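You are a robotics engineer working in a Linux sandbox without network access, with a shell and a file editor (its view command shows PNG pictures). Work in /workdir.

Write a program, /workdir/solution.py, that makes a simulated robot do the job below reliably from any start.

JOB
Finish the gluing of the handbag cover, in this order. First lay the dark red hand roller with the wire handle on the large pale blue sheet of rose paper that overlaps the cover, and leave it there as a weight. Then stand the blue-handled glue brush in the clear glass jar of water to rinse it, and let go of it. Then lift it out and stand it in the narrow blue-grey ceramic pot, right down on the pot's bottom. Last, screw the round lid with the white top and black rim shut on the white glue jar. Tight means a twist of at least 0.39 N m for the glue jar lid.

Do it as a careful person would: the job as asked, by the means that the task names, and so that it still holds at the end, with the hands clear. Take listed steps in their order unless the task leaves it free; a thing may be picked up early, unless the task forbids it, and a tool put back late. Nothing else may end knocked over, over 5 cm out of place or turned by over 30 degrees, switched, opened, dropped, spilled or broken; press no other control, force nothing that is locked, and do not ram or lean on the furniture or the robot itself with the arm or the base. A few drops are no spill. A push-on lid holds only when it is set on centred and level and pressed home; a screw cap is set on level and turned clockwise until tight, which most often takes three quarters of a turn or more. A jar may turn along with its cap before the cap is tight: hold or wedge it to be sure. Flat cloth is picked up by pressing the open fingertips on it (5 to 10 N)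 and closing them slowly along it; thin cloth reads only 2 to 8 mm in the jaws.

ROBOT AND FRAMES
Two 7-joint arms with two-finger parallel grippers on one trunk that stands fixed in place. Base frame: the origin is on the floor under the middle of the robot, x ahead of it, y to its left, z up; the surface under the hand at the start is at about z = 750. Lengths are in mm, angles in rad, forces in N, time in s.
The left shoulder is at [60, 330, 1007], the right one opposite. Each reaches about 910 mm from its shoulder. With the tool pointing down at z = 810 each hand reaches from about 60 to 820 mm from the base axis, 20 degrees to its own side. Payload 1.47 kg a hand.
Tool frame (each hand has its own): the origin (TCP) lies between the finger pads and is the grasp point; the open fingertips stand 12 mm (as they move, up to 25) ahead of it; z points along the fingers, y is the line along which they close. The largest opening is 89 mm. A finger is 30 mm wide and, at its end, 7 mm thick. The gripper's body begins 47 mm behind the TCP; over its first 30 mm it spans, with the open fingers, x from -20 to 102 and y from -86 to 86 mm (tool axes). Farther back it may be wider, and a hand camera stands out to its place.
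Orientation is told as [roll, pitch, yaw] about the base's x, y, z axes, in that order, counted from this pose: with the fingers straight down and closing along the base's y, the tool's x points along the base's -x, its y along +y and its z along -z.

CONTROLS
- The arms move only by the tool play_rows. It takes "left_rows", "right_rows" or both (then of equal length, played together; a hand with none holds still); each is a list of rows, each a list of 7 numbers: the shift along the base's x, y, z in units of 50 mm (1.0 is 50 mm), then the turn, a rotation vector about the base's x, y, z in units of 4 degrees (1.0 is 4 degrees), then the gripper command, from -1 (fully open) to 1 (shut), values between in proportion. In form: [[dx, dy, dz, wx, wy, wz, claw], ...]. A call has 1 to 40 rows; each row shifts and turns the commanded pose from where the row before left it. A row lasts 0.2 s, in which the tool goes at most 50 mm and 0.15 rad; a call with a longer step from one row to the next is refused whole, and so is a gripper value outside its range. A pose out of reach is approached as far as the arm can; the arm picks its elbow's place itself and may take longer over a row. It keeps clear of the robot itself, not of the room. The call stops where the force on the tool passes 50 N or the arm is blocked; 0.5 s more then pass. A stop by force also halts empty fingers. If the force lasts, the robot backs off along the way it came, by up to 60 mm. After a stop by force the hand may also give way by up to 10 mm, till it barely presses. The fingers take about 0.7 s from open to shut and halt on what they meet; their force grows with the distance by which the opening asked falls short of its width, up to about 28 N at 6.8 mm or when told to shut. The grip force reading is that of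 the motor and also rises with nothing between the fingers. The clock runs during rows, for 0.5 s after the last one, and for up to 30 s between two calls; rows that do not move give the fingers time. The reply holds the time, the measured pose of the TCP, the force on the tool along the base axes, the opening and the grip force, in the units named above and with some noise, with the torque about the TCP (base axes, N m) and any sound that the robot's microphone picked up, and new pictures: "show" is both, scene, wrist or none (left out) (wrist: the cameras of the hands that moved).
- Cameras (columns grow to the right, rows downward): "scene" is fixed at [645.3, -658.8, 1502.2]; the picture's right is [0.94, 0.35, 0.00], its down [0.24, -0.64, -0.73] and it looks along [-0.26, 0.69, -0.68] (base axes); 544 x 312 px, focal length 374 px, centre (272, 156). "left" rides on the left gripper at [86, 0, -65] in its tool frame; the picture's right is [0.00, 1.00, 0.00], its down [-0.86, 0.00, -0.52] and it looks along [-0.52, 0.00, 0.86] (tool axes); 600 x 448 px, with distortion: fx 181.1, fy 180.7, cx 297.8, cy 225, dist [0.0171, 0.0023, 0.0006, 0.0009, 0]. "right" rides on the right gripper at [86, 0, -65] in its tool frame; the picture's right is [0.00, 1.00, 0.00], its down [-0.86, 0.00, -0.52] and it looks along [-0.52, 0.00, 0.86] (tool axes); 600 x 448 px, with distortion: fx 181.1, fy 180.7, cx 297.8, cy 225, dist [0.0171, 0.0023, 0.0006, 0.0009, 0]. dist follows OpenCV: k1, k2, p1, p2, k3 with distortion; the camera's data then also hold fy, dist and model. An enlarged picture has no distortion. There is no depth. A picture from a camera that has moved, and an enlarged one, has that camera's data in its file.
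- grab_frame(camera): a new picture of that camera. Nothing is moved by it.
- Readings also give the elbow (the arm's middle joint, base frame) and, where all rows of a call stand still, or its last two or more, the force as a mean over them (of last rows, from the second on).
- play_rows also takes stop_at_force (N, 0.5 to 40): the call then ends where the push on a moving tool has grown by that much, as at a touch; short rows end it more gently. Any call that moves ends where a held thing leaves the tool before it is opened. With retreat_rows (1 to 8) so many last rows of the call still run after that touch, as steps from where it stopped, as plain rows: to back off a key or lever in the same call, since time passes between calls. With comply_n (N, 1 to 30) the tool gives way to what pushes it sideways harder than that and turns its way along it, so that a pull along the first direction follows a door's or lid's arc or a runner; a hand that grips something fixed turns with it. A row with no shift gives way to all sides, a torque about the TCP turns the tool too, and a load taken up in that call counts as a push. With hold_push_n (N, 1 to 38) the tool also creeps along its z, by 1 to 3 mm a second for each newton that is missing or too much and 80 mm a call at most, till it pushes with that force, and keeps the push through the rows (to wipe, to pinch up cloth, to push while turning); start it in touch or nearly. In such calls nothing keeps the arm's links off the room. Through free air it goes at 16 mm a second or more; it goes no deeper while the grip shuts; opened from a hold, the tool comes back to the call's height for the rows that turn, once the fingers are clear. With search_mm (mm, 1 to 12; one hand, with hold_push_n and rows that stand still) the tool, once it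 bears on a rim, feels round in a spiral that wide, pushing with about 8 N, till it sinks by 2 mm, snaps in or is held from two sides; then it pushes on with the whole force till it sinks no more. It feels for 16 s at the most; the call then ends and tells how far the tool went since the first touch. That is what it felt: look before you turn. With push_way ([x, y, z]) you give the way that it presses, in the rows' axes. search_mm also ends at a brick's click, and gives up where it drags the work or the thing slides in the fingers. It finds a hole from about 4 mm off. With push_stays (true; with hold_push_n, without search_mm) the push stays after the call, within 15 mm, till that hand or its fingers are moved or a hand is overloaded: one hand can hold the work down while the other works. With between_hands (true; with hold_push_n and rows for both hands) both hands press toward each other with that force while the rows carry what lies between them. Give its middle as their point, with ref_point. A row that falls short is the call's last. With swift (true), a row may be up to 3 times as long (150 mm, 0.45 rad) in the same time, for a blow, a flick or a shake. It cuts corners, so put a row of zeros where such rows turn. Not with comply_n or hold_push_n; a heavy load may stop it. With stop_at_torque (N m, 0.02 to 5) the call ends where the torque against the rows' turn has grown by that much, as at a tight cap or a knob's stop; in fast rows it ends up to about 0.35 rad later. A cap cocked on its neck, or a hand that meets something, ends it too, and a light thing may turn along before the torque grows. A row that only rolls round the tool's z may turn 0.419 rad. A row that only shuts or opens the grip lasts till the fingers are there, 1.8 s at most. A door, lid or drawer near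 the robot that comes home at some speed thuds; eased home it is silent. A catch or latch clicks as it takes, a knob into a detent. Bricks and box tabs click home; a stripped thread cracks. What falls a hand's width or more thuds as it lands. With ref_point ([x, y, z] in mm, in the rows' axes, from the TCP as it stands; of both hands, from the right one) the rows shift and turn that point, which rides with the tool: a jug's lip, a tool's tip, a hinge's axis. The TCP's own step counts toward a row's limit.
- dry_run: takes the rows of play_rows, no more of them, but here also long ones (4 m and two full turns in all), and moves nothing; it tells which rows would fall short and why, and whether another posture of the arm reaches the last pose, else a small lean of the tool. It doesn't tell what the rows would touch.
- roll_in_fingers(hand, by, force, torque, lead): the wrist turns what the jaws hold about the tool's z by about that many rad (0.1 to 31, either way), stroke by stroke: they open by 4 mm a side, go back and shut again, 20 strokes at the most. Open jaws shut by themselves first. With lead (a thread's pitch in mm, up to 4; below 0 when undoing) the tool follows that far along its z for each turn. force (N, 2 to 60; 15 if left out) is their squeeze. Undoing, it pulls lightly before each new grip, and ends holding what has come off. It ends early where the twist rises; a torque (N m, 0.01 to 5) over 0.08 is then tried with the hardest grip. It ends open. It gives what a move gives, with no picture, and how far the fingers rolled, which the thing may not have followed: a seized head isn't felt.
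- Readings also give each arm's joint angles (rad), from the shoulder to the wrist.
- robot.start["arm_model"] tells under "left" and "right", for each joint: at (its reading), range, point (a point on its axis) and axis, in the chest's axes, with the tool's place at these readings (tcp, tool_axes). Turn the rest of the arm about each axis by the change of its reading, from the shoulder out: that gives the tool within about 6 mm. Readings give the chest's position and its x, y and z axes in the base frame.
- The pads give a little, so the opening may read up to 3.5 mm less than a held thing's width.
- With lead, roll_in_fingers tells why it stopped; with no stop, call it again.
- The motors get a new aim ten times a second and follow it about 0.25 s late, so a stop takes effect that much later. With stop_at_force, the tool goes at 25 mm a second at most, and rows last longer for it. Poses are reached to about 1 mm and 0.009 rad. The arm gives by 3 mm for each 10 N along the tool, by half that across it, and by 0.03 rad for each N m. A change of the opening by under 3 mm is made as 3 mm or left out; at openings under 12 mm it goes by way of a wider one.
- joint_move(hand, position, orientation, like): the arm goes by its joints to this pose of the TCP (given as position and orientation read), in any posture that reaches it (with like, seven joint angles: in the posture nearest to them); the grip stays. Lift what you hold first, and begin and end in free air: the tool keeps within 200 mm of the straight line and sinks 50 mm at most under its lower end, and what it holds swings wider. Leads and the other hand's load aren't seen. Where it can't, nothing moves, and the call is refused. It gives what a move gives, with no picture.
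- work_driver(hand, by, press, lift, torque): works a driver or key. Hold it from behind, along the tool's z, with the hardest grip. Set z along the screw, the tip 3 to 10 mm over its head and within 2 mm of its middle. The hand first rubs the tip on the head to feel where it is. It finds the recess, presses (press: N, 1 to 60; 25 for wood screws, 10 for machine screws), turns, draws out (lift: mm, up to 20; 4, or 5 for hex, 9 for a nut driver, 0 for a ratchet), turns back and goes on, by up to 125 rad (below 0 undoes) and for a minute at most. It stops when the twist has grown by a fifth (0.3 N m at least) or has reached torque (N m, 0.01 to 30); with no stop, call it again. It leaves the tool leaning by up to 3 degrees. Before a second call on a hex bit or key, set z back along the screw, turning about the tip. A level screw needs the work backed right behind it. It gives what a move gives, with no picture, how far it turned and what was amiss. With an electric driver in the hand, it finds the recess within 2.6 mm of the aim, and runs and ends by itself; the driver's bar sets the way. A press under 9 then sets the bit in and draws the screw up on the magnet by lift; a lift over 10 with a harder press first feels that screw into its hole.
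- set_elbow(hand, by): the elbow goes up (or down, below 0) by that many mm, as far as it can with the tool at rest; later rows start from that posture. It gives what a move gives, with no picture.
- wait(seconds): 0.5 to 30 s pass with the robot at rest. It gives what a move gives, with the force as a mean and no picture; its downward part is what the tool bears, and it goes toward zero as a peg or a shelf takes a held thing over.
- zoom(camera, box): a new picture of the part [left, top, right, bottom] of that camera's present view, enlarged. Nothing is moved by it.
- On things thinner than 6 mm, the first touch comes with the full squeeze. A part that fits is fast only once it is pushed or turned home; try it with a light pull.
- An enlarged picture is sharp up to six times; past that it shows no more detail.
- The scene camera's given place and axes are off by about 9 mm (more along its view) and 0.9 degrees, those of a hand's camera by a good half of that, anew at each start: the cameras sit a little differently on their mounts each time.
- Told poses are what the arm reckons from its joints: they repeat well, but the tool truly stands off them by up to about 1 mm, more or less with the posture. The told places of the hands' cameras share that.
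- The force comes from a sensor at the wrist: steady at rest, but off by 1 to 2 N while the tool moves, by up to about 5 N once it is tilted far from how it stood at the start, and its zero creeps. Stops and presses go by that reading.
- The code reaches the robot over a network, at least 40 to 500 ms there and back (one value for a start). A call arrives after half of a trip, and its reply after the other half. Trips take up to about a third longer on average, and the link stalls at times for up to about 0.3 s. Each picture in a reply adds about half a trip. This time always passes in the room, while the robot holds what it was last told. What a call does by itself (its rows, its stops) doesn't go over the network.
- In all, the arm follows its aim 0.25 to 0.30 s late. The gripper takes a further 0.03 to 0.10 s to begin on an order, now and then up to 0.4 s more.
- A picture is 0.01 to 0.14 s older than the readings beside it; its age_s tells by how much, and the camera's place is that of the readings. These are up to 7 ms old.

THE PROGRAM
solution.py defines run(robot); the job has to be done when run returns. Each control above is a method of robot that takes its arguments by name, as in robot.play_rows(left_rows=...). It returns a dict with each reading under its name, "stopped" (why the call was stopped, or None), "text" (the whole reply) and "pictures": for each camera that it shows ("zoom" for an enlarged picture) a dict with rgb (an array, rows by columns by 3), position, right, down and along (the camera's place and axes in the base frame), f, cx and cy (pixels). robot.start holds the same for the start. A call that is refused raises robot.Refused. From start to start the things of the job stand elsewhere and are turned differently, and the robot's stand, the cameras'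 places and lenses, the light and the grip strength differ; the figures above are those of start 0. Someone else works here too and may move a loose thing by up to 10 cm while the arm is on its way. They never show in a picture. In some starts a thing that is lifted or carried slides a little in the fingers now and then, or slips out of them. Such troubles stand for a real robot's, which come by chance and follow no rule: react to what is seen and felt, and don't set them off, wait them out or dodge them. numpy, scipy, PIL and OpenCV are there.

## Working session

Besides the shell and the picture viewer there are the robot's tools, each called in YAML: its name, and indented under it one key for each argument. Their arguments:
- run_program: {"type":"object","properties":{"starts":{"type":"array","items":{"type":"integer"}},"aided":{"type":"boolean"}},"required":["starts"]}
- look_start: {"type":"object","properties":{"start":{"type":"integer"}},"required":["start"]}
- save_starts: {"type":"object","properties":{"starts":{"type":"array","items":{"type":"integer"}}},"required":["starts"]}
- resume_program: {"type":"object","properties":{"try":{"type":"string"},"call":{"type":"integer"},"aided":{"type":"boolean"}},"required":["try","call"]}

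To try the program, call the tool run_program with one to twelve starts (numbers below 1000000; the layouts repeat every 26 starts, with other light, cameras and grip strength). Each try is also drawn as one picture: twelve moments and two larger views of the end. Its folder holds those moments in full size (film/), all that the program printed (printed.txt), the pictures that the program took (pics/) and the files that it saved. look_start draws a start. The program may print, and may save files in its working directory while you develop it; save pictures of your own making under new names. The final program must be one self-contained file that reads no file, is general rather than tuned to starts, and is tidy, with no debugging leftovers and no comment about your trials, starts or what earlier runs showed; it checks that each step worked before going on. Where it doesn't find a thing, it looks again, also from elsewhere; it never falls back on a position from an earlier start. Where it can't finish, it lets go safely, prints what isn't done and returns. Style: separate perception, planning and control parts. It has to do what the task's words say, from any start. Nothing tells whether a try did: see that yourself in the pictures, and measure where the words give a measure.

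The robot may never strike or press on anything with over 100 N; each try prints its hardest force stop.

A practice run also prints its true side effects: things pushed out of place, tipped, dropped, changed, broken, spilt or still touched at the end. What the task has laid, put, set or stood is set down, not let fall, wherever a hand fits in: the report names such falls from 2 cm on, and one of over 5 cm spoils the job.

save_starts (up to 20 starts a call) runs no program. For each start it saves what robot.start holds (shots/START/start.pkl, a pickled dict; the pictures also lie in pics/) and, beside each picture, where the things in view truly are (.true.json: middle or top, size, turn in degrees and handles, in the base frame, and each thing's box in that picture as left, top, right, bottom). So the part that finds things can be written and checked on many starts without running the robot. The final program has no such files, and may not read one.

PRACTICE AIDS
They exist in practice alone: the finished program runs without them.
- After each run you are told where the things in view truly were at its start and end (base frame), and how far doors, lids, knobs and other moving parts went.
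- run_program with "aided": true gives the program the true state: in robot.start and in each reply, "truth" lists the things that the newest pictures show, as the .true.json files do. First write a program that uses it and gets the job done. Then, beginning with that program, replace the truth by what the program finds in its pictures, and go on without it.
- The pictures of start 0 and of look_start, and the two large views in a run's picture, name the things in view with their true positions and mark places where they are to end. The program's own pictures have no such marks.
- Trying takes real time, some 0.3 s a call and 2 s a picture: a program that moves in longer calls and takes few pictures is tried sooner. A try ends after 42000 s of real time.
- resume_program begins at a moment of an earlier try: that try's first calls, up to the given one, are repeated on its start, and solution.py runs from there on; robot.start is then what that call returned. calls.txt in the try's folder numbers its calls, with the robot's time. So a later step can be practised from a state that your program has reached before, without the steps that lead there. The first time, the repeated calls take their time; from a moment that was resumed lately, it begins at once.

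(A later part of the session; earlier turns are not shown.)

View /workdir/v/s0.png

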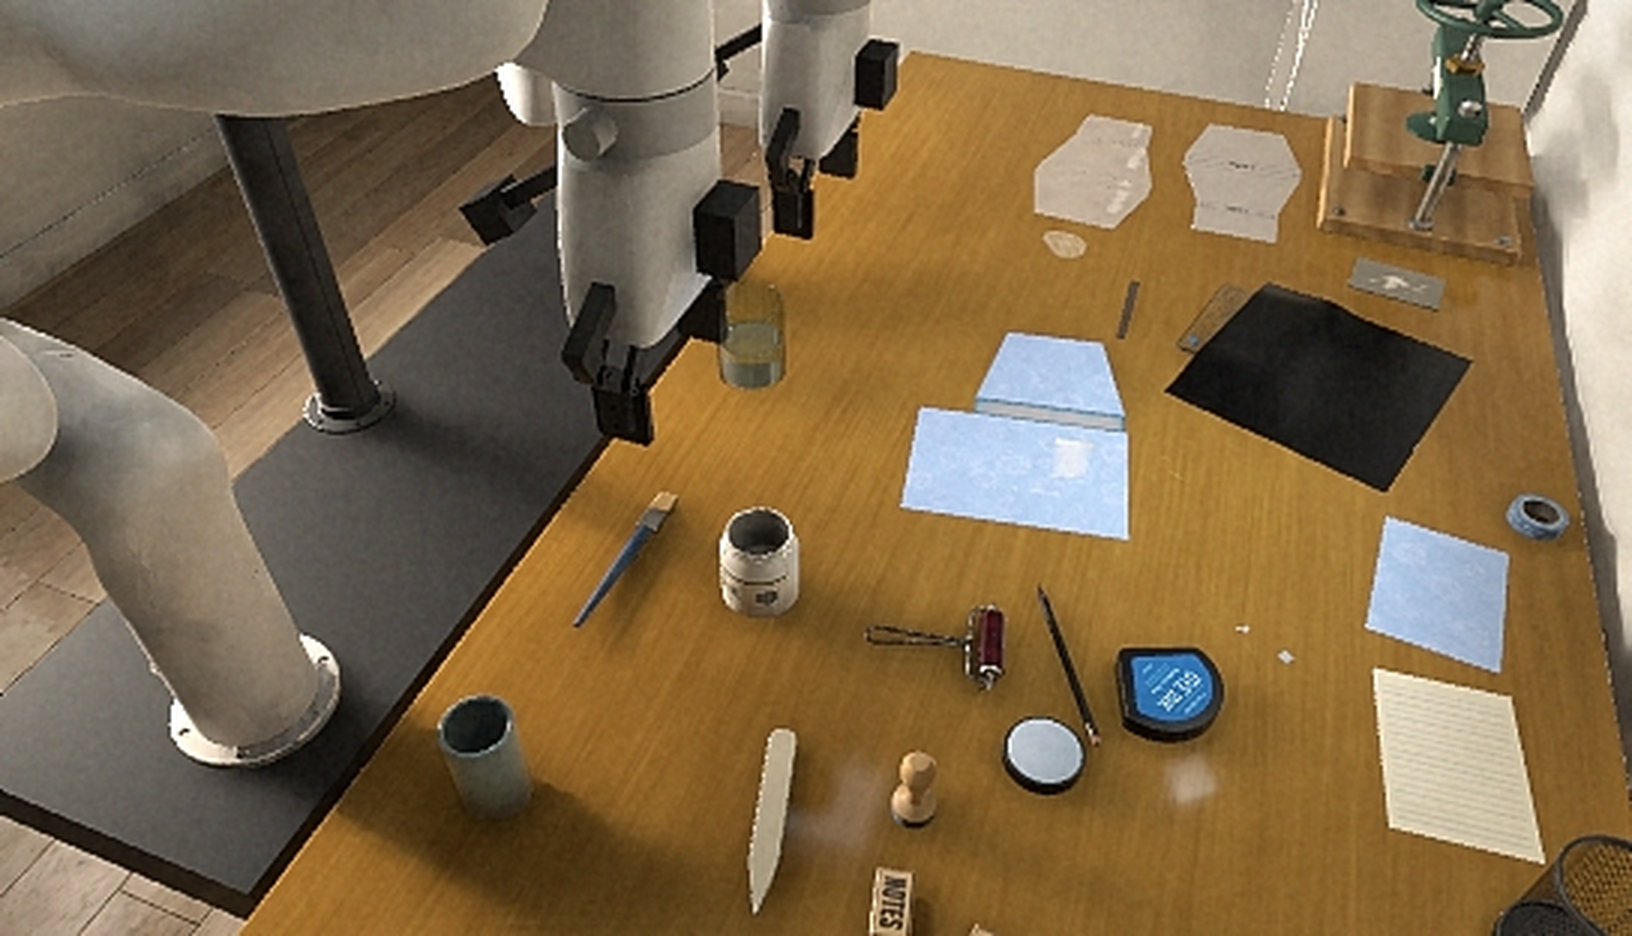

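View /workdir/v/m0.png

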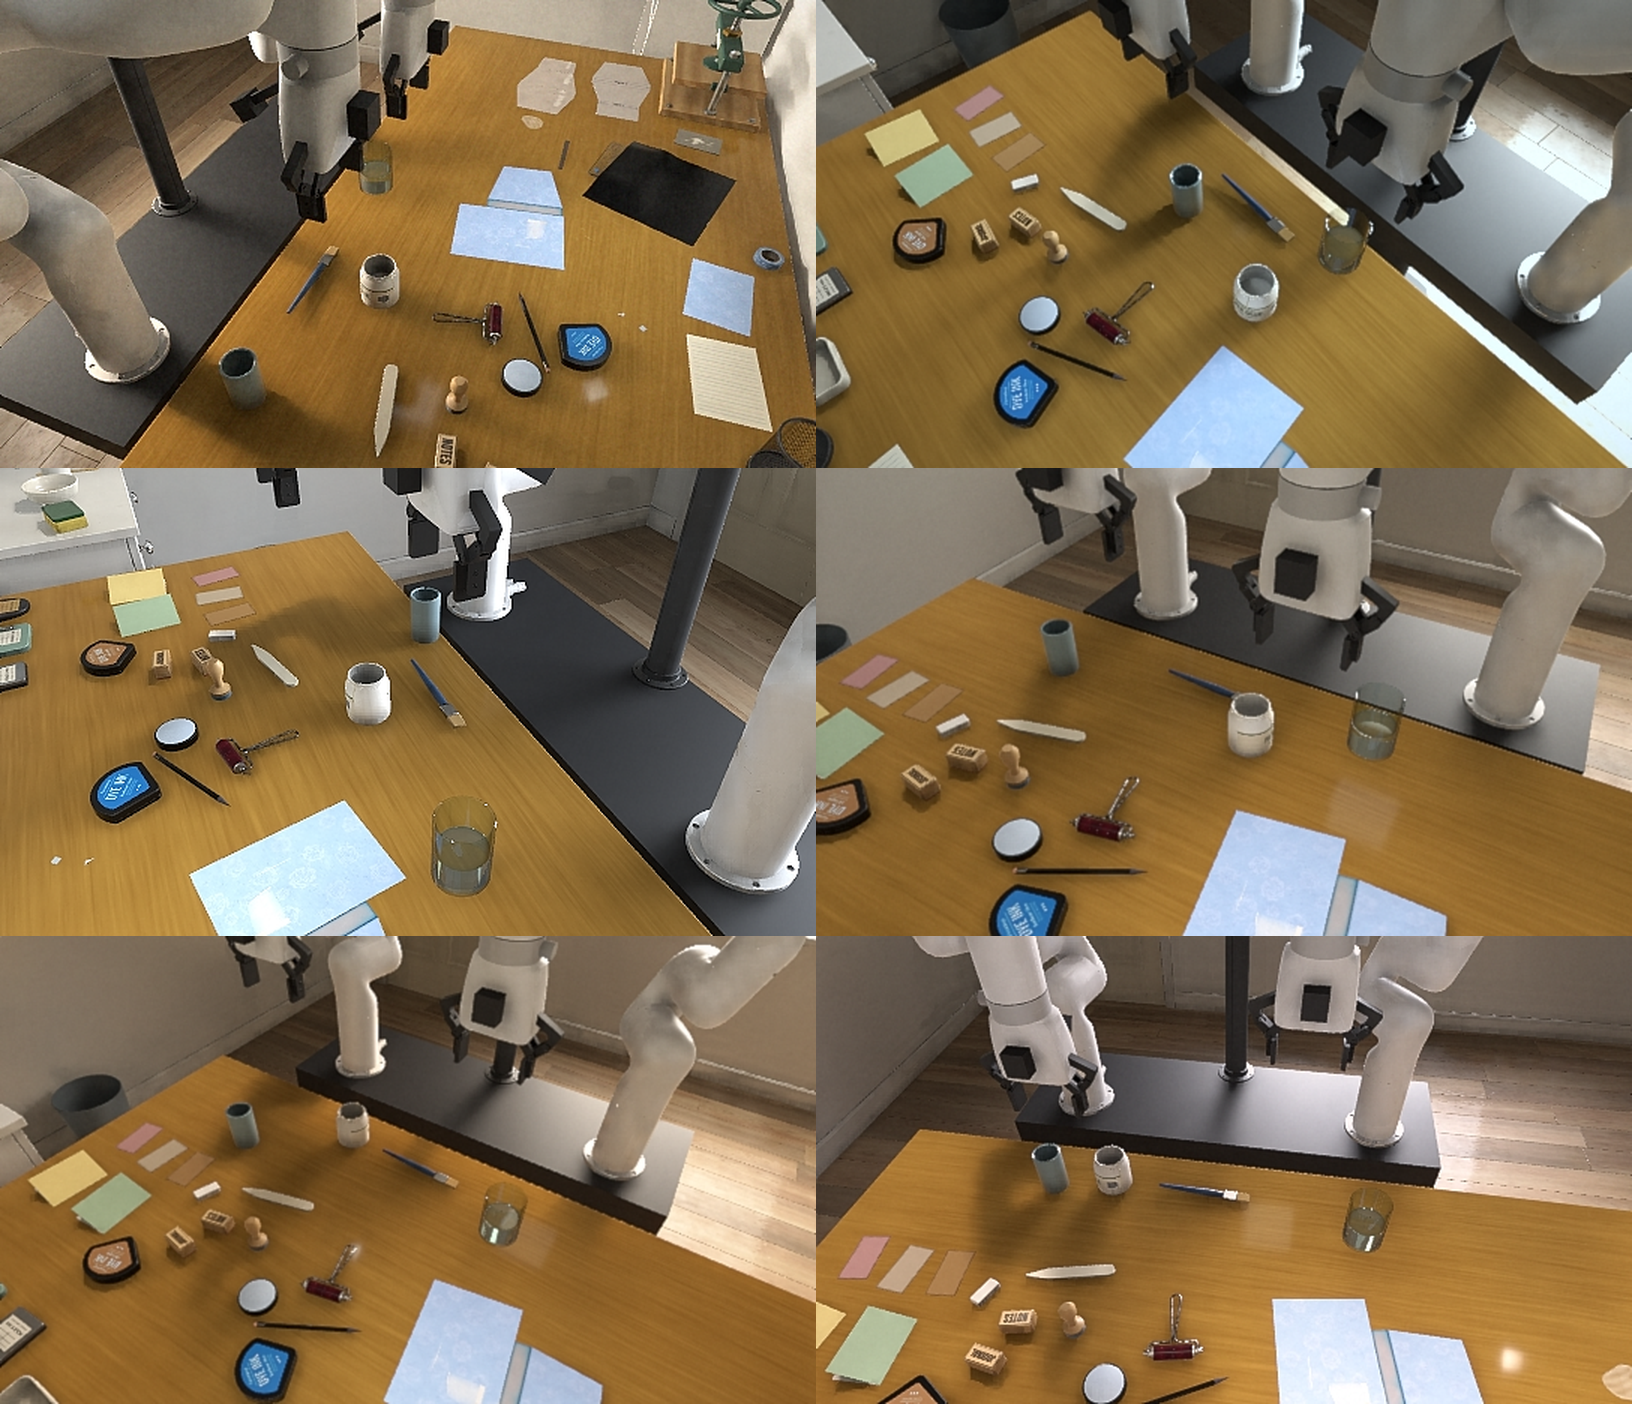

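View /workdir/v/m1.png

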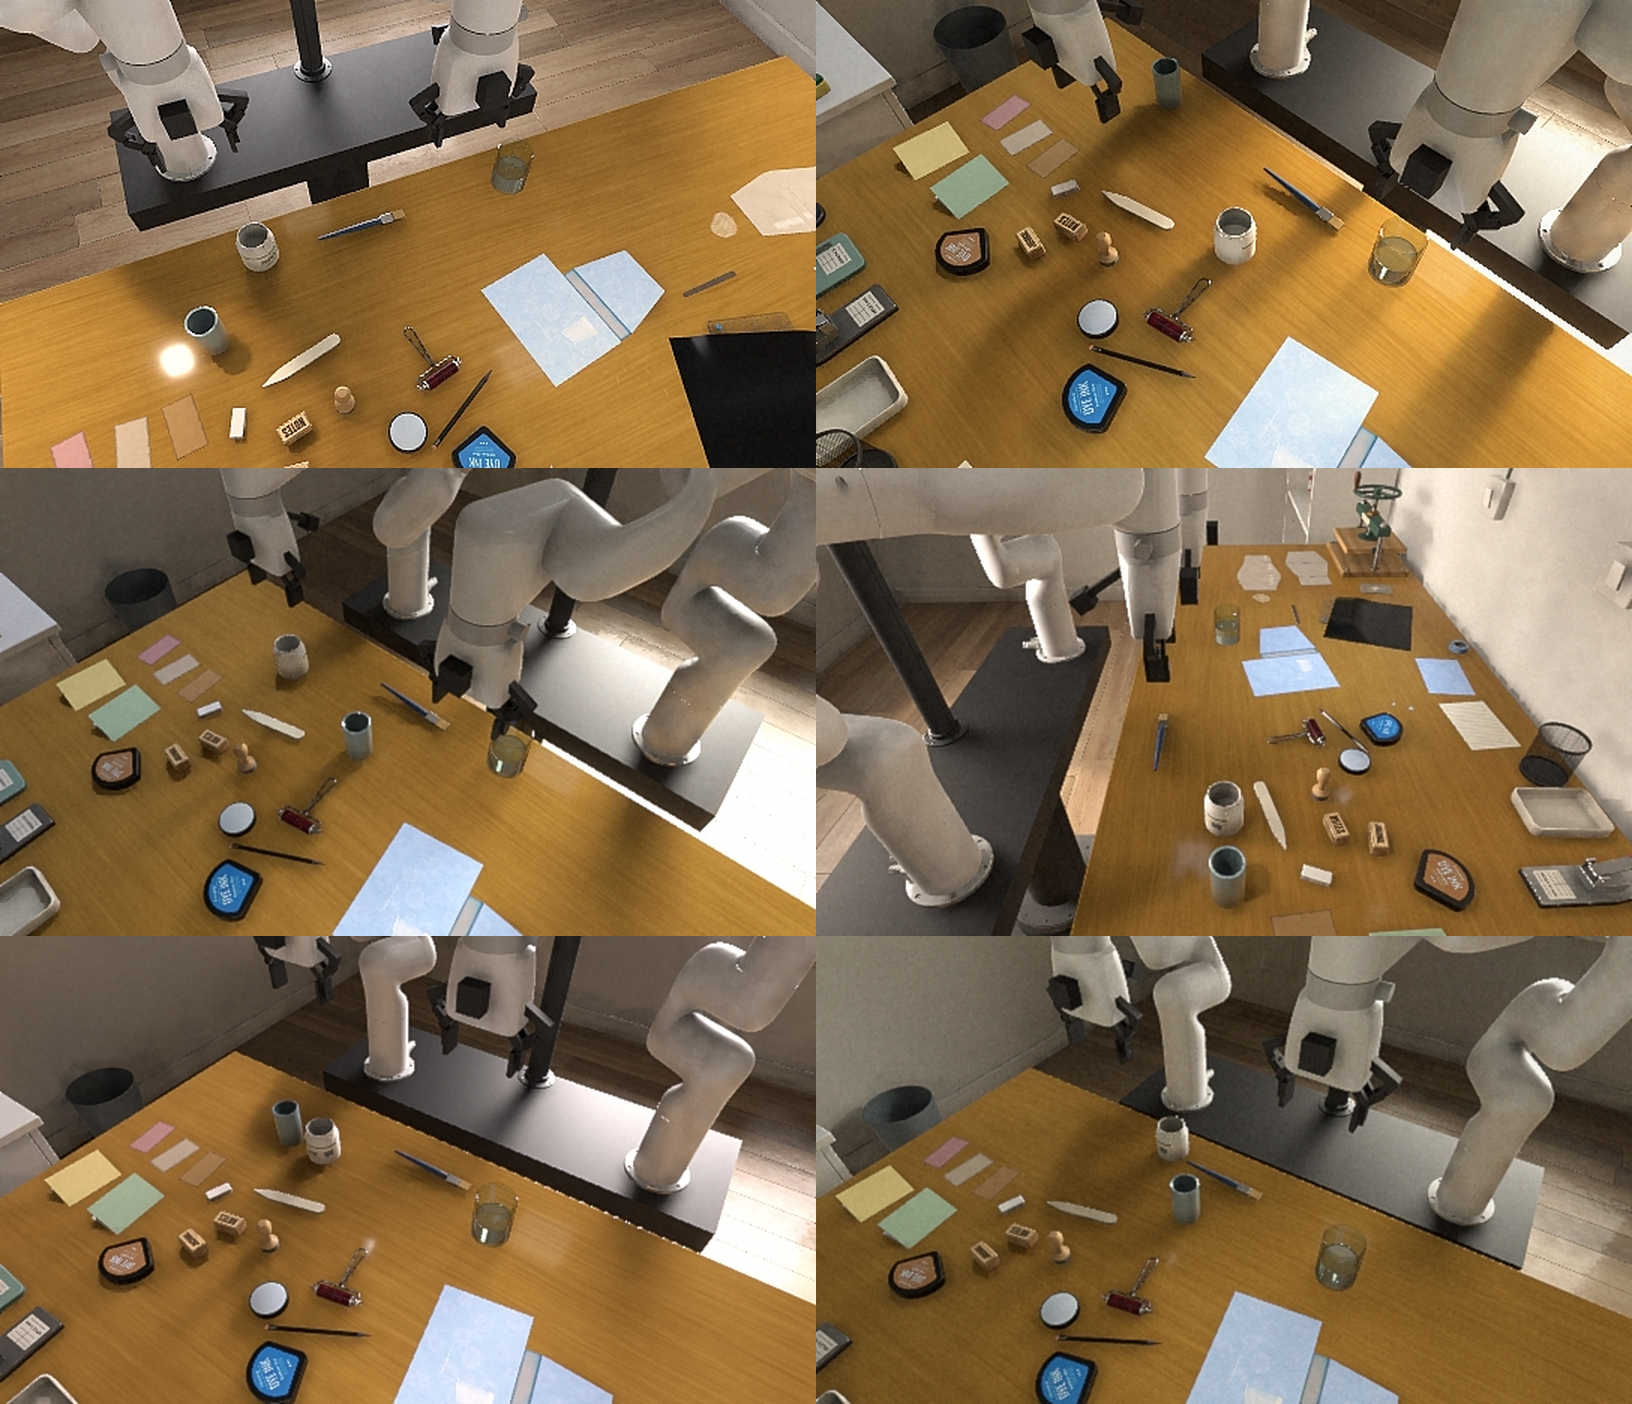

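```bash
cd /workdir; cat > tab.py <<'E'
import json,pickle,sys,glob,os
names=set()
rows={}
for i in sorted(int(d) for d in os.listdir('shots')):
    T={}
    for c in ('scene','left','right'):
        for t in json.load(open(f'shots/{i}/pics/000_{c}.true.json'))['things']:
            k=t['name']+('_top' if 'top' in t else '')
            T.setdefault(k,t)
    rows[i]=T; names|=set(T)
print(names)
for n in sorted(names):
    print(n)
    for i,T in rows.items():
        if n in T:
            t=T[n]
            print('   ',i,t.get('centre',t.get('top')),t.get('size'),t.get('yaw'),t.get('tilt'),t.get('foot_top_z'),t.get('axis',''),t.get('corners',''))
for i in rows:
    s=pickle.load(open(f'shots/{i}/start.pkl','rb'))
    print(i,s['left_position'],s['left_orientation'],s['right_position'],s['right_orientation'],s['chest position'],s['scene']['position'],s['scene']['f'],s['left']['f'],s['left']['rgb'].shape, s['right']['f'],s['scene']['rgb'].shape)
E
python3 tab.py | grep -v -A0 xxxx | cut -c1-230
```

```text
{'ink dauber', 'rinsing jar', 'brush pot', 'handbag cover', 'eraser', 'handbag cover back panel', 'rinse jar_top', 'brayer roller', 'rose paper', 'bone folder', 'brush pot_top', 'glue brush', 'brayer', 'handbag cover spine', 'glue
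bone folder
    0 [485.0, -284.0, 753.0] [148.0, 21.0, 6.0] -76.0 0 [750.0, 756.0]  
    1 [535.0, -284.0, 753.0] [148.0, 21.0, 6.0] -76.0 0 [750.0, 756.0]  
    2 [485.0, -284.0, 753.0] [148.0, 21.0, 6.0] -76.0 0 [750.0, 756.0]  
    3 [485.0, -284.0, 753.0] [148.0, 21.0, 6.0] -76.0 0 [750.0, 756.0]  
    4 [535.0, -184.0, 753.0] [148.0, 21.0, 6.0] -76.0 0 [750.0, 756.0]  
    5 [535.0, -184.0, 753.0] [148.0, 21.0, 6.0] -76.0 0 [750.0, 756.0]  
    6 [585.0, -234.0, 753.0] [148.0, 21.0, 6.0] -76.0 0 [750.0, 756.0]  
    7 [535.0, -234.0, 753.0] [148.0, 21.0, 6.0] -76.0 0 [750.0, 756.0]  
    8 [535.0, -284.0, 753.0] [148.0, 21.0, 6.0] -76.0 0 [750.0, 756.0]  
    9 [585.0, -234.0, 753.0] [148.0, 21.0, 6.0] -76.0 0 [750.0, 756.0]  
    10 [535.0, -234.0, 753.0] [148.0, 21.0, 6.0] -76.0 0 [750.0, 756.0]  
    11 [485.0, -284.0, 753.0] [148.0, 21.0, 6.0] -76.0 0 [750.0, 756.0]  
    12 [535.0, -234.0, 753.0] [148.0, 21.0, 6.0] -76.0 0 [750.0, 756.0]  
brayer
    0 [547.0, -90.0, 753.0] [92.0, 108.0, 11.0] -78.0 5 [743.0, 764.0]  
    1 [597.0, -90.0, 753.0] [92.0, 108.0, 11.0] -78.0 5 [743.0, 764.0]  
    2 [547.0, -90.0, 753.0] [92.0, 108.0, 11.0] -78.0 5 [743.0, 764.0]  
    3 [547.0, -90.0, 753.0] [92.0, 108.0, 11.0] -78.0 5 [743.0, 764.0]  
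    4 [597.0, 10.0, 753.0] [92.0, 108.0, 11.0] -78.0 5 [743.0, 764.0]  
    5 [597.0, 10.0, 753.0] [92.0, 108.0, 11.0] -78.0 5 [743.0, 764.0]  
    6 [647.0, -40.0, 753.0] [92.0, 108.0, 11.0] -78.0 5 [743.0, 764.0]  
    7 [597.0, -40.0, 753.0] [92.0, 108.0, 11.0] -78.0 5 [743.0, 764.0]  
    8 [597.0, -90.0, 753.0] [92.0, 108.0, 11.0] -78.0 5 [743.0, 764.0]  
    9 [647.0, -40.0, 753.0] [92.0, 108.0, 11.0] -78.0 5 [743.0, 764.0]  
    10 [597.0, -40.0, 753.0] [92.0, 108.0, 11.0] -78.0 5 [743.0, 764.0]  
    11 [547.0, -90.0, 753.0] [92.0, 108.0, 11.0] -78.0 5 [743.0, 764.0]  
    12 [597.0, -40.0, 753.0] [92.0, 108.0, 11.0] -78.0 5 [743.0, 764.0]  
brayer roller
    0 [597.0, -79.0, 761.0] None None None None [0.22, -0.98, 0.0] 
    1 [647.0, -79.0, 761.0] None None None None [0.22, -0.98, 0.0] 
    2 [597.0, -79.0, 761.0] None None None None [0.22, -0.98, 0.0] 
    3 [597.0, -79.0, 761.0] None None None None [0.22, -0.98, 0.0] 
    4 [647.0, 21.0, 761.0] None None None None [0.22, -0.98, 0.0] 
    5 [647.0, 21.0, 761.0] None None None None [0.22, -0.98, 0.0] 
    6 [697.0, -29.0, 761.0] None None None None [0.22, -0.98, 0.0] 
    9 [697.0, -29.0, 761.0] None None None None [0.22, -0.98, 0.0] 
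    10 [647.0, -29.0, 761.0] None None None None [0.22, -0.98, 0.0] 
    11 [597.0, -79.0, 761.0] None None None None [0.22, -0.98, 0.0] 
    12 [647.0, -29.0, 761.0] None None None None [0.22, -0.98, 0.0] 
brush pot
    0 [287.0, -335.0, 792.0] [52.0, 52.0, 85.0] -2.0 0 [750.0, 835.0]  
    1 [405.0, -177.0, 792.0] [52.0, 52.0, 85.0] -35.0 0 [750.0, 835.0]  
    2 [211.0, -258.0, 792.0] [52.0, 52.0, 85.0] -22.0 0 [750.0, 835.0]  
    3 [340.0, -358.0, 792.0] [52.0, 52.0, 85.0] -130.0 0 [750.0, 835.0]  
    4 [445.0, -350.0, 792.0] [52.0, 52.0, 85.0] -29.0 0 [750.0, 835.0]  
    5 [342.0, -288.0, 792.0] [52.0, 52.0, 85.0] 111.0 0 [750.0, 835.0]  
    6 [494.0, -360.0, 792.0] [52.0, 52.0, 85.0] -95.0 0 [750.0, 835.0]  
    7 [315.0, -394.0, 792.0] [52.0, 52.0, 85.0] -100.0 0 [750.0, 835.0]  
    8 [468.0, -107.0, 792.0] [52.0, 52.0, 85.0] -51.0 0 [750.0, 835.0]  
    9 [506.0, -378.0, 792.0] [52.0, 52.0, 85.0] 76.0 0 [750.0, 835.0]  
    10 [401.0, -346.0, 792.0] [52.0, 52.0, 85.0] 4.0 0 [750.0, 835.0]  
    11 [382.0, -109.0, 792.0] [52.0, 52.0, 85.0] 0.0 0 [750.0, 835.0]  
    12 [318.0, -304.0, 792.0] [52.0, 52.0, 85.0] -167.0 0 [750.0, 835.0]  
brush pot_top
    0 [287.0, -335.0, 755.0] [36.0, 36.0] -2.0 None None  
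    1 [405.0, -177.0, 755.0] [36.0, 36.0] -35.0 None None  
    2 [211.0, -258.0, 755.0] [36.0, 36.0] -22.0 None None  
    3 [340.0, -358.0, 755.0] [36.0, 36.0] -130.0 None None  
    4 [445.0, -350.0, 755.0] [36.0, 36.0] -29.0 None None  
    5 [342.0, -288.0, 755.0] [36.0, 36.0] 111.0 None None  
    6 [494.0, -360.0, 755.0] [36.0, 36.0] -95.0 None None  
    7 [315.0, -394.0, 755.0] [36.0, 36.0] -100.0 None None  
    8 [468.0, -107.0, 755.0] [36.0, 36.0] -51.0 None None  
    9 [506.0, -378.0, 755.0] [36.0, 36.0] 76.0 None None  
    10 [401.0, -346.0, 755.0] [36.0, 36.0] 4.0 None None  
    11 [382.0, -109.0, 755.0] [36.0, 36.0] 0.0 None None  
    12 [318.0, -304.0, 755.0] [36.0, 36.0] -167.0 None None  
card tag
    2 [515.0, -485.0, 750.0] [50.0, 90.0, 0.0] -84.0 0 [750.0, 750.0]  
    4 [565.0, -385.0, 750.0] [50.0, 90.0, 0.0] -84.0 0 [750.0, 750.0]  
    5 [565.0, -385.0, 750.0] [50.0, 90.0, 0.0] -84.0 0 [750.0, 750.0]  
    6 [615.0, -435.0, 750.0] [50.0, 90.0, 0.0] -84.0 0 [750.0, 750.0]  
    7 [565.0, -435.0, 750.0] [50.0, 90.0, 0.0] -84.0 0 [750.0, 750.0]  
    8 [565.0, -485.0, 750.0] [50.0, 90.0, 0.0] -84.0 0 [750.0, 750.0]  
    10 [565.0, -435.0, 750.0] [50.0, 90.0, 0.0] -84.0 0 [750.0, 750.0]  
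eraser
    0 [545.0, -405.0, 756.0] [45.0, 20.0, 12.0] -20.0 0 [750.0, 762.0]  
    1 [595.0, -405.0, 756.0] [45.0, 20.0, 12.0] -20.0 0 [750.0, 762.0]  
    2 [545.0, -405.0, 756.0] [45.0, 20.0, 12.0] -20.0 0 [750.0, 762.0]  
    4 [595.0, -305.0, 756.0] [45.0, 20.0, 12.0] -20.0 0 [750.0, 762.0]  
    5 [595.0, -305.0, 756.0] [45.0, 20.0, 12.0] -20.0 0 [750.0, 762.0]  
    6 [645.0, -355.0, 756.0] [45.0, 20.0, 12.0] -20.0 0 [750.0, 762.0]  
    7 [595.0, -355.0, 756.0] [45.0, 20.0, 12.0] -20.0 0 [750.0, 762.0]  
    8 [595.0, -405.0, 756.0] [45.0, 20.0, 12.0] -20.0 0 [750.0, 762.0]  
    9 [645.0, -355.0, 756.0] [45.0, 20.0, 12.0] -20.0 0 [750.0, 762.0]  
    10 [595.0, -355.0, 756.0] [45.0, 20.0, 12.0] -20.0 0 [750.0, 762.0]  
    11 [545.0, -405.0, 756.0] [45.0, 20.0, 12.0] -20.0 0 [750.0, 762.0]  
    12 [595.0, -355.0, 756.0] [45.0, 20.0, 12.0] -20.0 0 [750.0, 762.0]  
glue brush
    0 [270.0, -97.0, 757.0] [20.0, 14.0, 175.0] 0.0 87 [746.0, 769.0]  
    1 [320.0, -97.0, 757.0] [20.0, 14.0, 175.0] 0.0 87 [746.0, 769.0]  
    2 [270.0, -97.0, 757.0] [20.0, 14.0, 175.0] 0.0 87 [746.0, 769.0]  
    3 [270.0, -97.0, 757.0] [20.0, 14.0, 175.0] 0.0 87 [746.0, 769.0]  
    4 [320.0, 3.0, 757.0] [20.0, 14.0, 175.0] 0.0 87 [746.0, 769.0]  
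    5 [320.0, 3.0, 757.0] [20.0, 14.0, 175.0] 0.0 87 [746.0, 769.0]  
    6 [370.0, -47.0, 757.0] [20.0, 14.0, 175.0] 0.0 87 [746.0, 769.0]  
    7 [320.0, -47.0, 757.0] [20.0, 14.0, 175.0] 0.0 87 [746.0, 769.0]  
    8 [320.0, -97.0, 757.0] [20.0, 14.0, 175.0] 0.0 87 [746.0, 769.0]  
    9 [370.0, -47.0, 757.0] [20.0, 14.0, 175.0] 0.0 87 [746.0, 769.0]  
    10 [320.0, -47.0, 757.0] [20.0, 14.0, 175.0] 0.0 87 [746.0, 769.0]  
    11 [270.0, -97.0, 757.0] [20.0, 14.0, 175.0] 0.0 87 [746.0, 769.0]  
    12 [320.0, -47.0, 757.0] [20.0, 14.0, 175.0] 0.0 87 [746.0, 769.0]  
glue jar
    0 [394.0, -85.0, 787.0] [66.0, 66.0, 74.0] -64.0 0 [750.0, 824.0]  
    1 [443.0, 36.0, 787.0] [66.0, 66.0, 74.0] 103.0 0 [750.0, 824.0]  
    2 [381.0, -100.0, 787.0] [66.0, 66.0, 74.0] -10.0 0 [750.0, 824.0]  
    3 [351.0, 12.0, 787.0] [66.0, 66.0, 74.0] -149.0 0 [750.0, 824.0]  
    4 [313.0, -166.0, 787.0] [66.0, 66.0, 74.0] -110.0 0 [750.0, 824.0]  
    5 [319.0, -175.0, 787.0] [66.0, 66.0, 74.0] 9.0 0 [750.0, 824.0]  
    6 [359.0, -245.0, 787.0] [66.0, 66.0, 74.0] 144.0 0 [750.0, 824.0]  
    7 [472.0, -59.0, 787.0] [66.0, 66.0, 74.0] -75.0 0 [750.0, 824.0]  
    8 [403.0, -370.0, 787.0] [66.0, 66.0, 74.0] -32.0 0 [750.0, 824.0]  
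    9 [502.0, -247.0, 787.0] [66.0, 66.0, 74.0] -121.0 0 [750.0, 824.0]  
    10 [397.0, -259.0, 787.0] [66.0, 66.0, 74.0] 53.0 0 [750.0, 824.0]  
    11 [249.0, -235.0, 787.0] [66.0, 66.0, 74.0] -7.0 0 [750.0, 824.0]  
    12 [421.0, -301.0, 787.0] [66.0, 66.0, 74.0] -111.0 0 [750.0, 824.0]  
glue jar lid
    1 [710.0, -164.0, 756.0] [62.0, 62.0, 12.0] -90.0 0 [750.0, 762.0]  
    2 [660.0, -164.0, 756.0] [62.0, 62.0, 12.0] -90.0 0 [750.0, 762.0]  
    3 [660.0, -164.0, 756.0] [62.0, 62.0, 12.0] -90.0 0 [750.0, 762.0]  
    7 [710.0, -114.0, 756.0] [62.0, 62.0, 12.0] -90.0 0 [750.0, 762.0]  
handbag cover
    0 [591.0, 175.0, 750.0] [102.0, 153.0, 1.0] -80.0 0 [750.0, 751.0]  
    1 [641.0, 175.0, 750.0] [102.0, 153.0, 1.0] -80.0 0 [750.0, 751.0]  
    3 [591.0, 175.0, 750.0] [102.0, 153.0, 1.0] -80.0 0 [750.0, 751.0]  
    4 [641.0, 275.0, 750.0] [102.0, 153.0, 1.0] -80.0 0 [750.0, 751.0]  
    6 [691.0, 225.0, 750.0] [102.0, 153.0, 1.0] -80.0 0 [750.0, 751.0]  
    8 [641.0, 175.0, 750.0] [102.0, 153.0, 1.0] -80.0 0 [750.0, 751.0]  
    9 [691.0, 225.0, 750.0] [102.0, 153.0, 1.0] -80.0 0 [750.0, 751.0]  
    11 [591.0, 175.0, 750.0] [102.0, 153.0, 1.0] -80.0 0 [750.0, 751.0]  
    12 [641.0, 225.0, 750.0] [102.0, 153.0, 1.0] -80.0 0 [750.0, 751.0]  
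handbag cover back panel
    0 [569.0, 297.0, 757.0] None None None None [-0.98, -0.17, 0.0] 
    3 [569.0, 297.0, 757.0] None None None None [-0.98, -0.17, 0.0] 
    8 [619.0, 297.0, 757.0] None None None None [-0.98, -0.17, 0.0] 
    9 [669.0, 347.0, 757.0] None None None None [-0.98, -0.17, 0.0] 
    12 [619.0, 347.0, 757.0] None None None None [-0.98, -0.17, 0.0] 
handbag cover spine
    0 [580.0, 238.0, 751.0] None None None None [-0.98, -0.17, 0.0] 
    3 [580.0, 238.0, 751.0] None None None None [-0.98, -0.17, 0.0] 
    6 [680.0, 288.0, 751.0] None None None None [-0.98, -0.17, 0.0] 
    8 [630.0, 238.0, 751.0] None None None None [-0.98, -0.17, 0.0] 
    9 [680.0, 288.0, 751.0] None None None None [-0.98, -0.17, 0.0] 
    11 [580.0, 238.0, 751.0] None None None None [-0.98, -0.17, 0.0] 
    12 [630.0, 288.0, 751.0] None None None None [-0.98, -0.17, 0.0] 
ink dauber
    0 [580.0, -240.0, 783.0] [32.0, 32.0, 66.0] -90.0 0 [750.0, 816.0]  
    1 [630.0, -240.0, 783.0] [32.0, 32.0, 66.0] -90.0 0 [750.0, 816.0]  
    2 [580.0, -240.0, 783.0] [32.0, 32.0, 66.0] -90.0 0 [750.0, 816.0]  
    3 [580.0, -240.0, 783.0] [32.0, 32.0, 66.0] -90.0 0 [750.0, 816.0]  
    4 [630.0, -140.0, 783.0] [32.0, 32.0, 66.0] -90.0 0 [750.0, 816.0]  
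    5 [630.0, -140.0, 783.0] [32.0, 32.0, 66.0] -90.0 0 [750.0, 816.0]  
    6 [680.0, -190.0, 783.0] [32.0, 32.0, 66.0] -90.0 0 [750.0, 816.0]  
    7 [630.0, -190.0, 783.0] [32.0, 32.0, 66.0] -90.0 0 [750.0, 816.0]  
    8 [630.0, -240.0, 783.0] [32.0, 32.0, 66.0] -90.0 0 [750.0, 816.0]  
    9 [680.0, -190.0, 783.0] [32.0, 32.0, 66.0] -90.0 0 [750.0, 816.0]  
    10 [630.0, -190.0, 783.0] [32.0, 32.0, 66.0] -90.0 0 [750.0, 816.0]  
    11 [580.0, -240.0, 783.0] [32.0, 32.0, 66.0] -90.0 0 [750.0, 816.0]  
    12 [630.0, -190.0, 783.0] [32.0, 32.0, 66.0] -90.0 0 [750.0, 816.0]  
ink pad lid
    7 [785.0, -365.0, 762.0] [98.0, 89.0, 11.0] -78.0 0 [757.0, 767.0]  
pencil
    12 [707.0, -15.0, 754.0] [166.0, 8.0, 7.0] -62.0 0 [750.0, 757.0]  
rinse jar_top
    0 [269.0, 191.0, 755.0] [48.0, 48.0] -121.0 None None  
    1 [283.0, 65.0, 755.0] [48.0, 48.0] -108.0 None None  
    2 [391.0, 223.0, 755.0] [48.0, 48.0] -143.0 None None  
    3 [271.0, 174.0, 755.0] [48.0, 48.0] -177.0 None None  
    4 [380.0, 205.0, 755.0] [48.0, 48.0] -51.0 None None  
    5 [378.0, 300.0, 755.0] [48.0, 48.0] 6.0 None None  
    6 [375.0, 269.0, 755.0] [48.0, 48.0] 128.0 None None  
    7 [328.0, 144.0, 755.0] [48.0, 48.0] -124.0 None None  
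    8 [313.0, 122.0, 755.0] [48.0, 48.0] -159.0 None None  
    9 [515.0, 358.0, 755.0] [48.0, 48.0] 65.0 None None  
    10 [391.0, 120.0, 755.0] [48.0, 48.0] 161.0 None None  
    11 [358.0, 186.0, 755.0] [48.0, 48.0] 29.0 None None  
    12 [410.0, 33.0, 755.0] [48.0, 48.0] -124.0 None None  
rinsing jar
    0 [269.0, 191.0, 797.0] [70.0, 70.0, 95.0] -121.0 0 [750.0, 845.0]  
    1 [283.0, 65.0, 797.0] [70.0, 70.0, 95.0] -108.0 0 [750.0, 845.0]  
    2 [391.0, 223.0, 797.0] [70.0, 70.0, 95.0] -143.0 0 [750.0, 845.0]  
    3 [271.0, 174.0, 797.0] [70.0, 70.0, 95.0] -177.0 0 [750.0, 845.0]  
    4 [380.0, 205.0, 797.0] [70.0, 70.0, 95.0] -51.0 0 [750.0, 845.0]  
    5 [378.0, 300.0, 797.0] [70.0, 70.0, 95.0] 6.0 0 [750.0, 845.0]  
    6 [375.0, 269.0, 797.0] [70.0, 70.0, 95.0] 128.0 0 [750.0, 845.0]  
    7 [328.0, 144.0, 797.0] [70.0, 70.0, 95.0] -124.0 0 [750.0, 845.0]  
    8 [313.0, 122.0, 797.0] [70.0, 70.0, 95.0] -159.0 0 [750.0, 845.0]  
    9 [515.0, 358.0, 797.0] [70.0, 70.0, 95.0] 65.0 0 [750.0, 845.0]  
    10 [391.0, 120.0, 797.0] [70.0, 70.0, 95.0] 161.0 0 [750.0, 845.0]  
    11 [358.0, 186.0, 797.0] [70.0, 70.0, 95.0] 29.0 0 [750.0, 845.0]  
    12 [410.0, 33.0, 797.0] [70.0, 70.0, 95.0] -124.0 0 [750.0, 845.0]  
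rose paper
    0 [568.0, 147.0, 751.0] None None None None  [[684.0, 92.0, 750.0], [659.0, 238.0, 751.0], [452.0, 203.0, 750.0], [477.0, 57.0, 750.0]]
    1 [618.0, 147.0, 751.0] None None None None  [[734.0, 92.0, 750.0], [709.0, 238.0, 751.0], [502.0, 203.0, 750.0], [527.0, 57.0, 750.0]]
    2 [568.0, 147.0, 751.0] None None None None  [[684.0, 92.0, 750.0], [659.0, 238.0, 751.0], [452.0, 203.0, 750.0], [477.0, 57.0, 750.0]]
    3 [568.0, 147.0, 751.0] None None None None  [[684.0, 92.0, 750.0], [659.0, 238.0, 751.0], [452.0, 203.0, 750.0], [477.0, 57.0, 750.0]]
    4 [618.0, 247.0, 751.0] None None None None  [[734.0, 192.0, 750.0], [709.0, 338.0, 751.0], [502.0, 303.0, 750.0], [527.0, 157.0, 750.0]]
    5 [618.0, 247.0, 751.0] None None None None  [[734.0, 192.0, 750.0], [709.0, 338.0, 751.0], [502.0, 303.0, 750.0], [527.0, 157.0, 750.0]]
    6 [668.0, 197.0, 751.0] None None None None  [[784.0, 142.0, 750.0], [759.0, 288.0, 751.0], [552.0, 253.0, 750.0], [577.0, 107.0, 750.0]]
    7 [618.0, 197.0, 751.0] None None None None  [[734.0, 142.0, 750.0], [709.0, 288.0, 751.0], [502.0, 253.0, 750.0], [527.0, 107.0, 750.0]]
    8 [618.0, 147.0, 751.0] None None None None  [[734.0, 92.0, 750.0], [709.0, 238.0, 751.0], [502.0, 203.0, 750.0], [527.0, 57.0, 750.0]]
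    9 [668.0, 197.0, 751.0] None None None None  [[784.0, 142.0, 750.0], [759.0, 288.0, 751.0], [552.0, 253.0, 750.0], [577.0, 107.0, 750.0]]
    10 [618.0, 197.0, 751.0] None None None None  [[734.0, 142.0, 750.0], [709.0, 288.0, 751.0], [502.0, 253.0, 750.0], [527.0, 107.0, 750.0]]
    11 [568.0, 147.0, 751.0] None None None None  [[684.0, 92.0, 750.0], [659.0, 238.0, 751.0], [452.0, 203.0, 750.0], [477.0, 57.0, 750.0]]
    12 [618.0, 197.0, 751.0] None None None None  [[734.0, 142.0, 750.0], [709.0, 288.0, 751.0], [502.0, 253.0, 750.0], [527.0, 107.0, 750.0]]
rubber stamp
    0 [590.0, -325.0, 763.0] [50.0, 27.0, 27.0] -78.0 0 [750.0, 777.0]  
    1 [640.0, -325.0, 763.0] [50.0, 27.0, 27.0] -78.0 0 [750.0, 777.0]  
    2 [590.0, -325.0, 763.0] [50.0, 27.0, 27.0] -78.0 0 [750.0, 777.0]  
    3 [590.0, -325.0, 763.0] [50.0, 27.0, 27.0] -78.0 0 [750.0, 777.0]  
    4 [640.0, -225.0, 763.0] [50.0, 27.0, 27.0] -78.0 0 [750.0, 777.0]  
    5 [640.0, -225.0, 763.0] [50.0, 27.0, 27.0] -78.0 0 [750.0, 777.0]  
    6 [690.0, -275.0, 763.0] [50.0, 27.0, 27.0] -78.0 0 [750.0, 777.0]  
    7 [640.0, -275.0, 763.0] [50.0, 27.0, 27.0] -78.0 0 [750.0, 777.0]  
    8 [640.0, -325.0, 763.0] [50.0, 27.0, 27.0] -78.0 0 [750.0, 777.0]  
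    9 [690.0, -275.0, 763.0] [50.0, 27.0, 27.0] -78.0 0 [750.0, 777.0]  
    10 [640.0, -275.0, 763.0] [50.0, 27.0, 27.0] -78.0 0 [750.0, 777.0]  
    11 [590.0, -325.0, 763.0] [50.0, 27.0, 27.0] -78.0 0 [750.0, 777.0]  Traceback (most recent call last):
  File "/workdir/tab.py", line 20, in <module>
    print(i,s['left_position'],s['left_orientation'],s['right_position'],s['right_orientation'],s['chest position'],s['scene']['position'],s['scene']['f'],s['left']['f'],s['left']['rgb'].shape, s['right']['f'],s['scene']['rgb'].shape)
                                                                                                                    ~^^^^^^^^^
KeyError: 'scene'
```

```bash
cd /workdir; python3 - <<'E'
import pickle
for i in range(13):
    s=pickle.load(open(f'shots/{i}/start.pkl','rb')); P=s['pictures']
    print(i,s['left_position'],s['left_orientation'],s['right_position'],s['right_orientation'],s['chest position'],P['scene']['position'],P['scene']['f'],P['left']['f'],P['left']['rgb'].shape, P['right']['f'],P['scene']['rgb'].shape, s['left_joint angles'][6], s['right_joint angles'][6])
E
python3 -c "
from PIL import Image
m=Image.new('RGB',(1800,896))
for j,i in enumerate([1,6,9]):
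  for k,c in enumerate(['left','right']):
    m.paste(Image.open(f'/workdir/shots/{i}/pics/000_{c}.png').convert('RGB'),(j*600,k*448))
m.save('/workdir/v/m2.png')"
```

```text
0 [386.8, 64.4, 1060.3] [0.0, -0.002, 0.001] [403.1, -226.9, 1103.4] [0.0, 0.0, 0.0] [-0.2, 0.1, 1007.0] [ 645.3 -658.8 1502.2] 374.5 181.1 (448, 600, 3) 181.1 (312, 544, 3) -2.471 -2.435
1 [370.9, 125.0, 1083.7] [0.0, 0.0, 0.0] [414.0, -206.8, 1045.4] [0.0, -0.002, -0.001] [0.0, 0.0, 1007.0] [ 735.3  316.9 1580.8] 385.3 181.1 (448, 600, 3) 181.1 (312, 544, 3) -2.419 -2.414
2 [371.4, 123.5, 1099.1] [0.0, 0.002, -0.002] [445.0, -238.1, 1070.1] [0.0, 0.0, -0.005] [0.1, 0.2, 1007.0] [ 628.3  620.  1388. ] 428.6 181.1 (448, 600, 3) 181.1 (312, 544, 3) -2.423 -2.354
3 [447.4, 120.0, 1027.3] [-0.002, 0.0, 0.0] [419.7, -194.6, 1059.5] [-0.002, 0.0, 0.0] [-0.1, 0.0, 1007.0] [ 964.6  302.5 1405. ] 410.6 181.1 (448, 600, 3) 181.1 (312, 544, 3) -2.601 -2.424
4 [367.0, 136.1, 1076.9] [0.0, 0.0, 0.0] [395.4, -240.1, 1103.4] [0.0, 0.0, 0.0] [-0.2, -0.1, 1007.0] [ 937.7  339.9 1452.1] 325.9 181.1 (448, 600, 3) 181.1 (312, 544, 3) -2.417 -2.435
5 [353.5, 168.6, 1099.3] [0.0, 0.0, 0.0] [415.1, -204.2, 1017.9] [0.0, 0.0, 0.0] [0.3, -0.0, 1007.1] [ 988.9  158.1 1501.7] 356.5 181.1 (448, 600, 3) 181.1 (312, 544, 3) -2.484 -2.416
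6 [483.5, 81.8, 1098.9] [0.0, 0.002, 0.0] [375.0, -271.3, 1081.2] [0.0, 0.0, 0.0] [-0.0, -0.0, 1007.1] [ 944.2 -206.1 1656. ] 374.6 181.1 (448, 600, 3) 181.1 (312, 544, 3) -2.602 -2.431
7 [425.5, 182.6, 1036.0] [0.0, 0.0, 0.0] [550.2, -267.0, 999.9] [0.0, 0.0, 0.0] [0.1, 0.1, 1007.1] [ 839.8  306.9 1538.8] 386.1 181.1 (448, 600, 3) 181.1 (312, 544, 3) -2.688 -2.639
8 [451.4, 107.1, 1021.6] [0.0, -0.004, 0.0] [431.2, -315.5, 1009.7] [0.0, 0.0, -0.002] [-0.1, 0.0, 1007.1] [ 830.4  329.5 1538.9] 332.8 181.1 (448, 600, 3) 181.1 (312, 544, 3) -2.625 2.69
9 [441.1, 140.0, 1020.5] [-0.002, 0.0, -0.005] [417.5, -200.2, 1069.3] [0.002, -0.002, -0.002] [0.1, -0.0, 1006.9] [ 494.  -752.4 1429.4] 304.0 181.1 (448, 600, 3) 181.1 (312, 544, 3) -2.649 -2.428
10 [387.1, 58.1, 1100.4] [0.0, 0.0, -0.002] [369.5, -279.9, 1095.7] [0.0, -0.002, -0.003] [0.0, 0.1, 1007.1] [ 920.2  290.3 1469. ] 335.3 181.1 (448, 600, 3) 181.1 (312, 544, 3) -2.466 -2.428
11 [374.8, 113.2, 1093.2] [0.002, 0.0, 0.0] [394.7, -241.3, 1082.2] [0.0, 0.0, -0.002] [-0.1, 0.0, 1006.9] [ 864.1  273.  1474. ] 331.9 181.1 (448, 600, 3) 181.1 (312, 544, 3) -2.421 -2.426
12 [448.9, 112.4, 1029.8] [0.0, 0.0, 0.0] [368.8, -279.6, 1078.0] [0.0, 0.0, -0.002] [0.0, -0.1, 1007.1] [ 785.7  372.9 1482.2] 313.8 181.1 (448, 600, 3) 181.1 (312, 544, 3) -2.627 -2.431
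```

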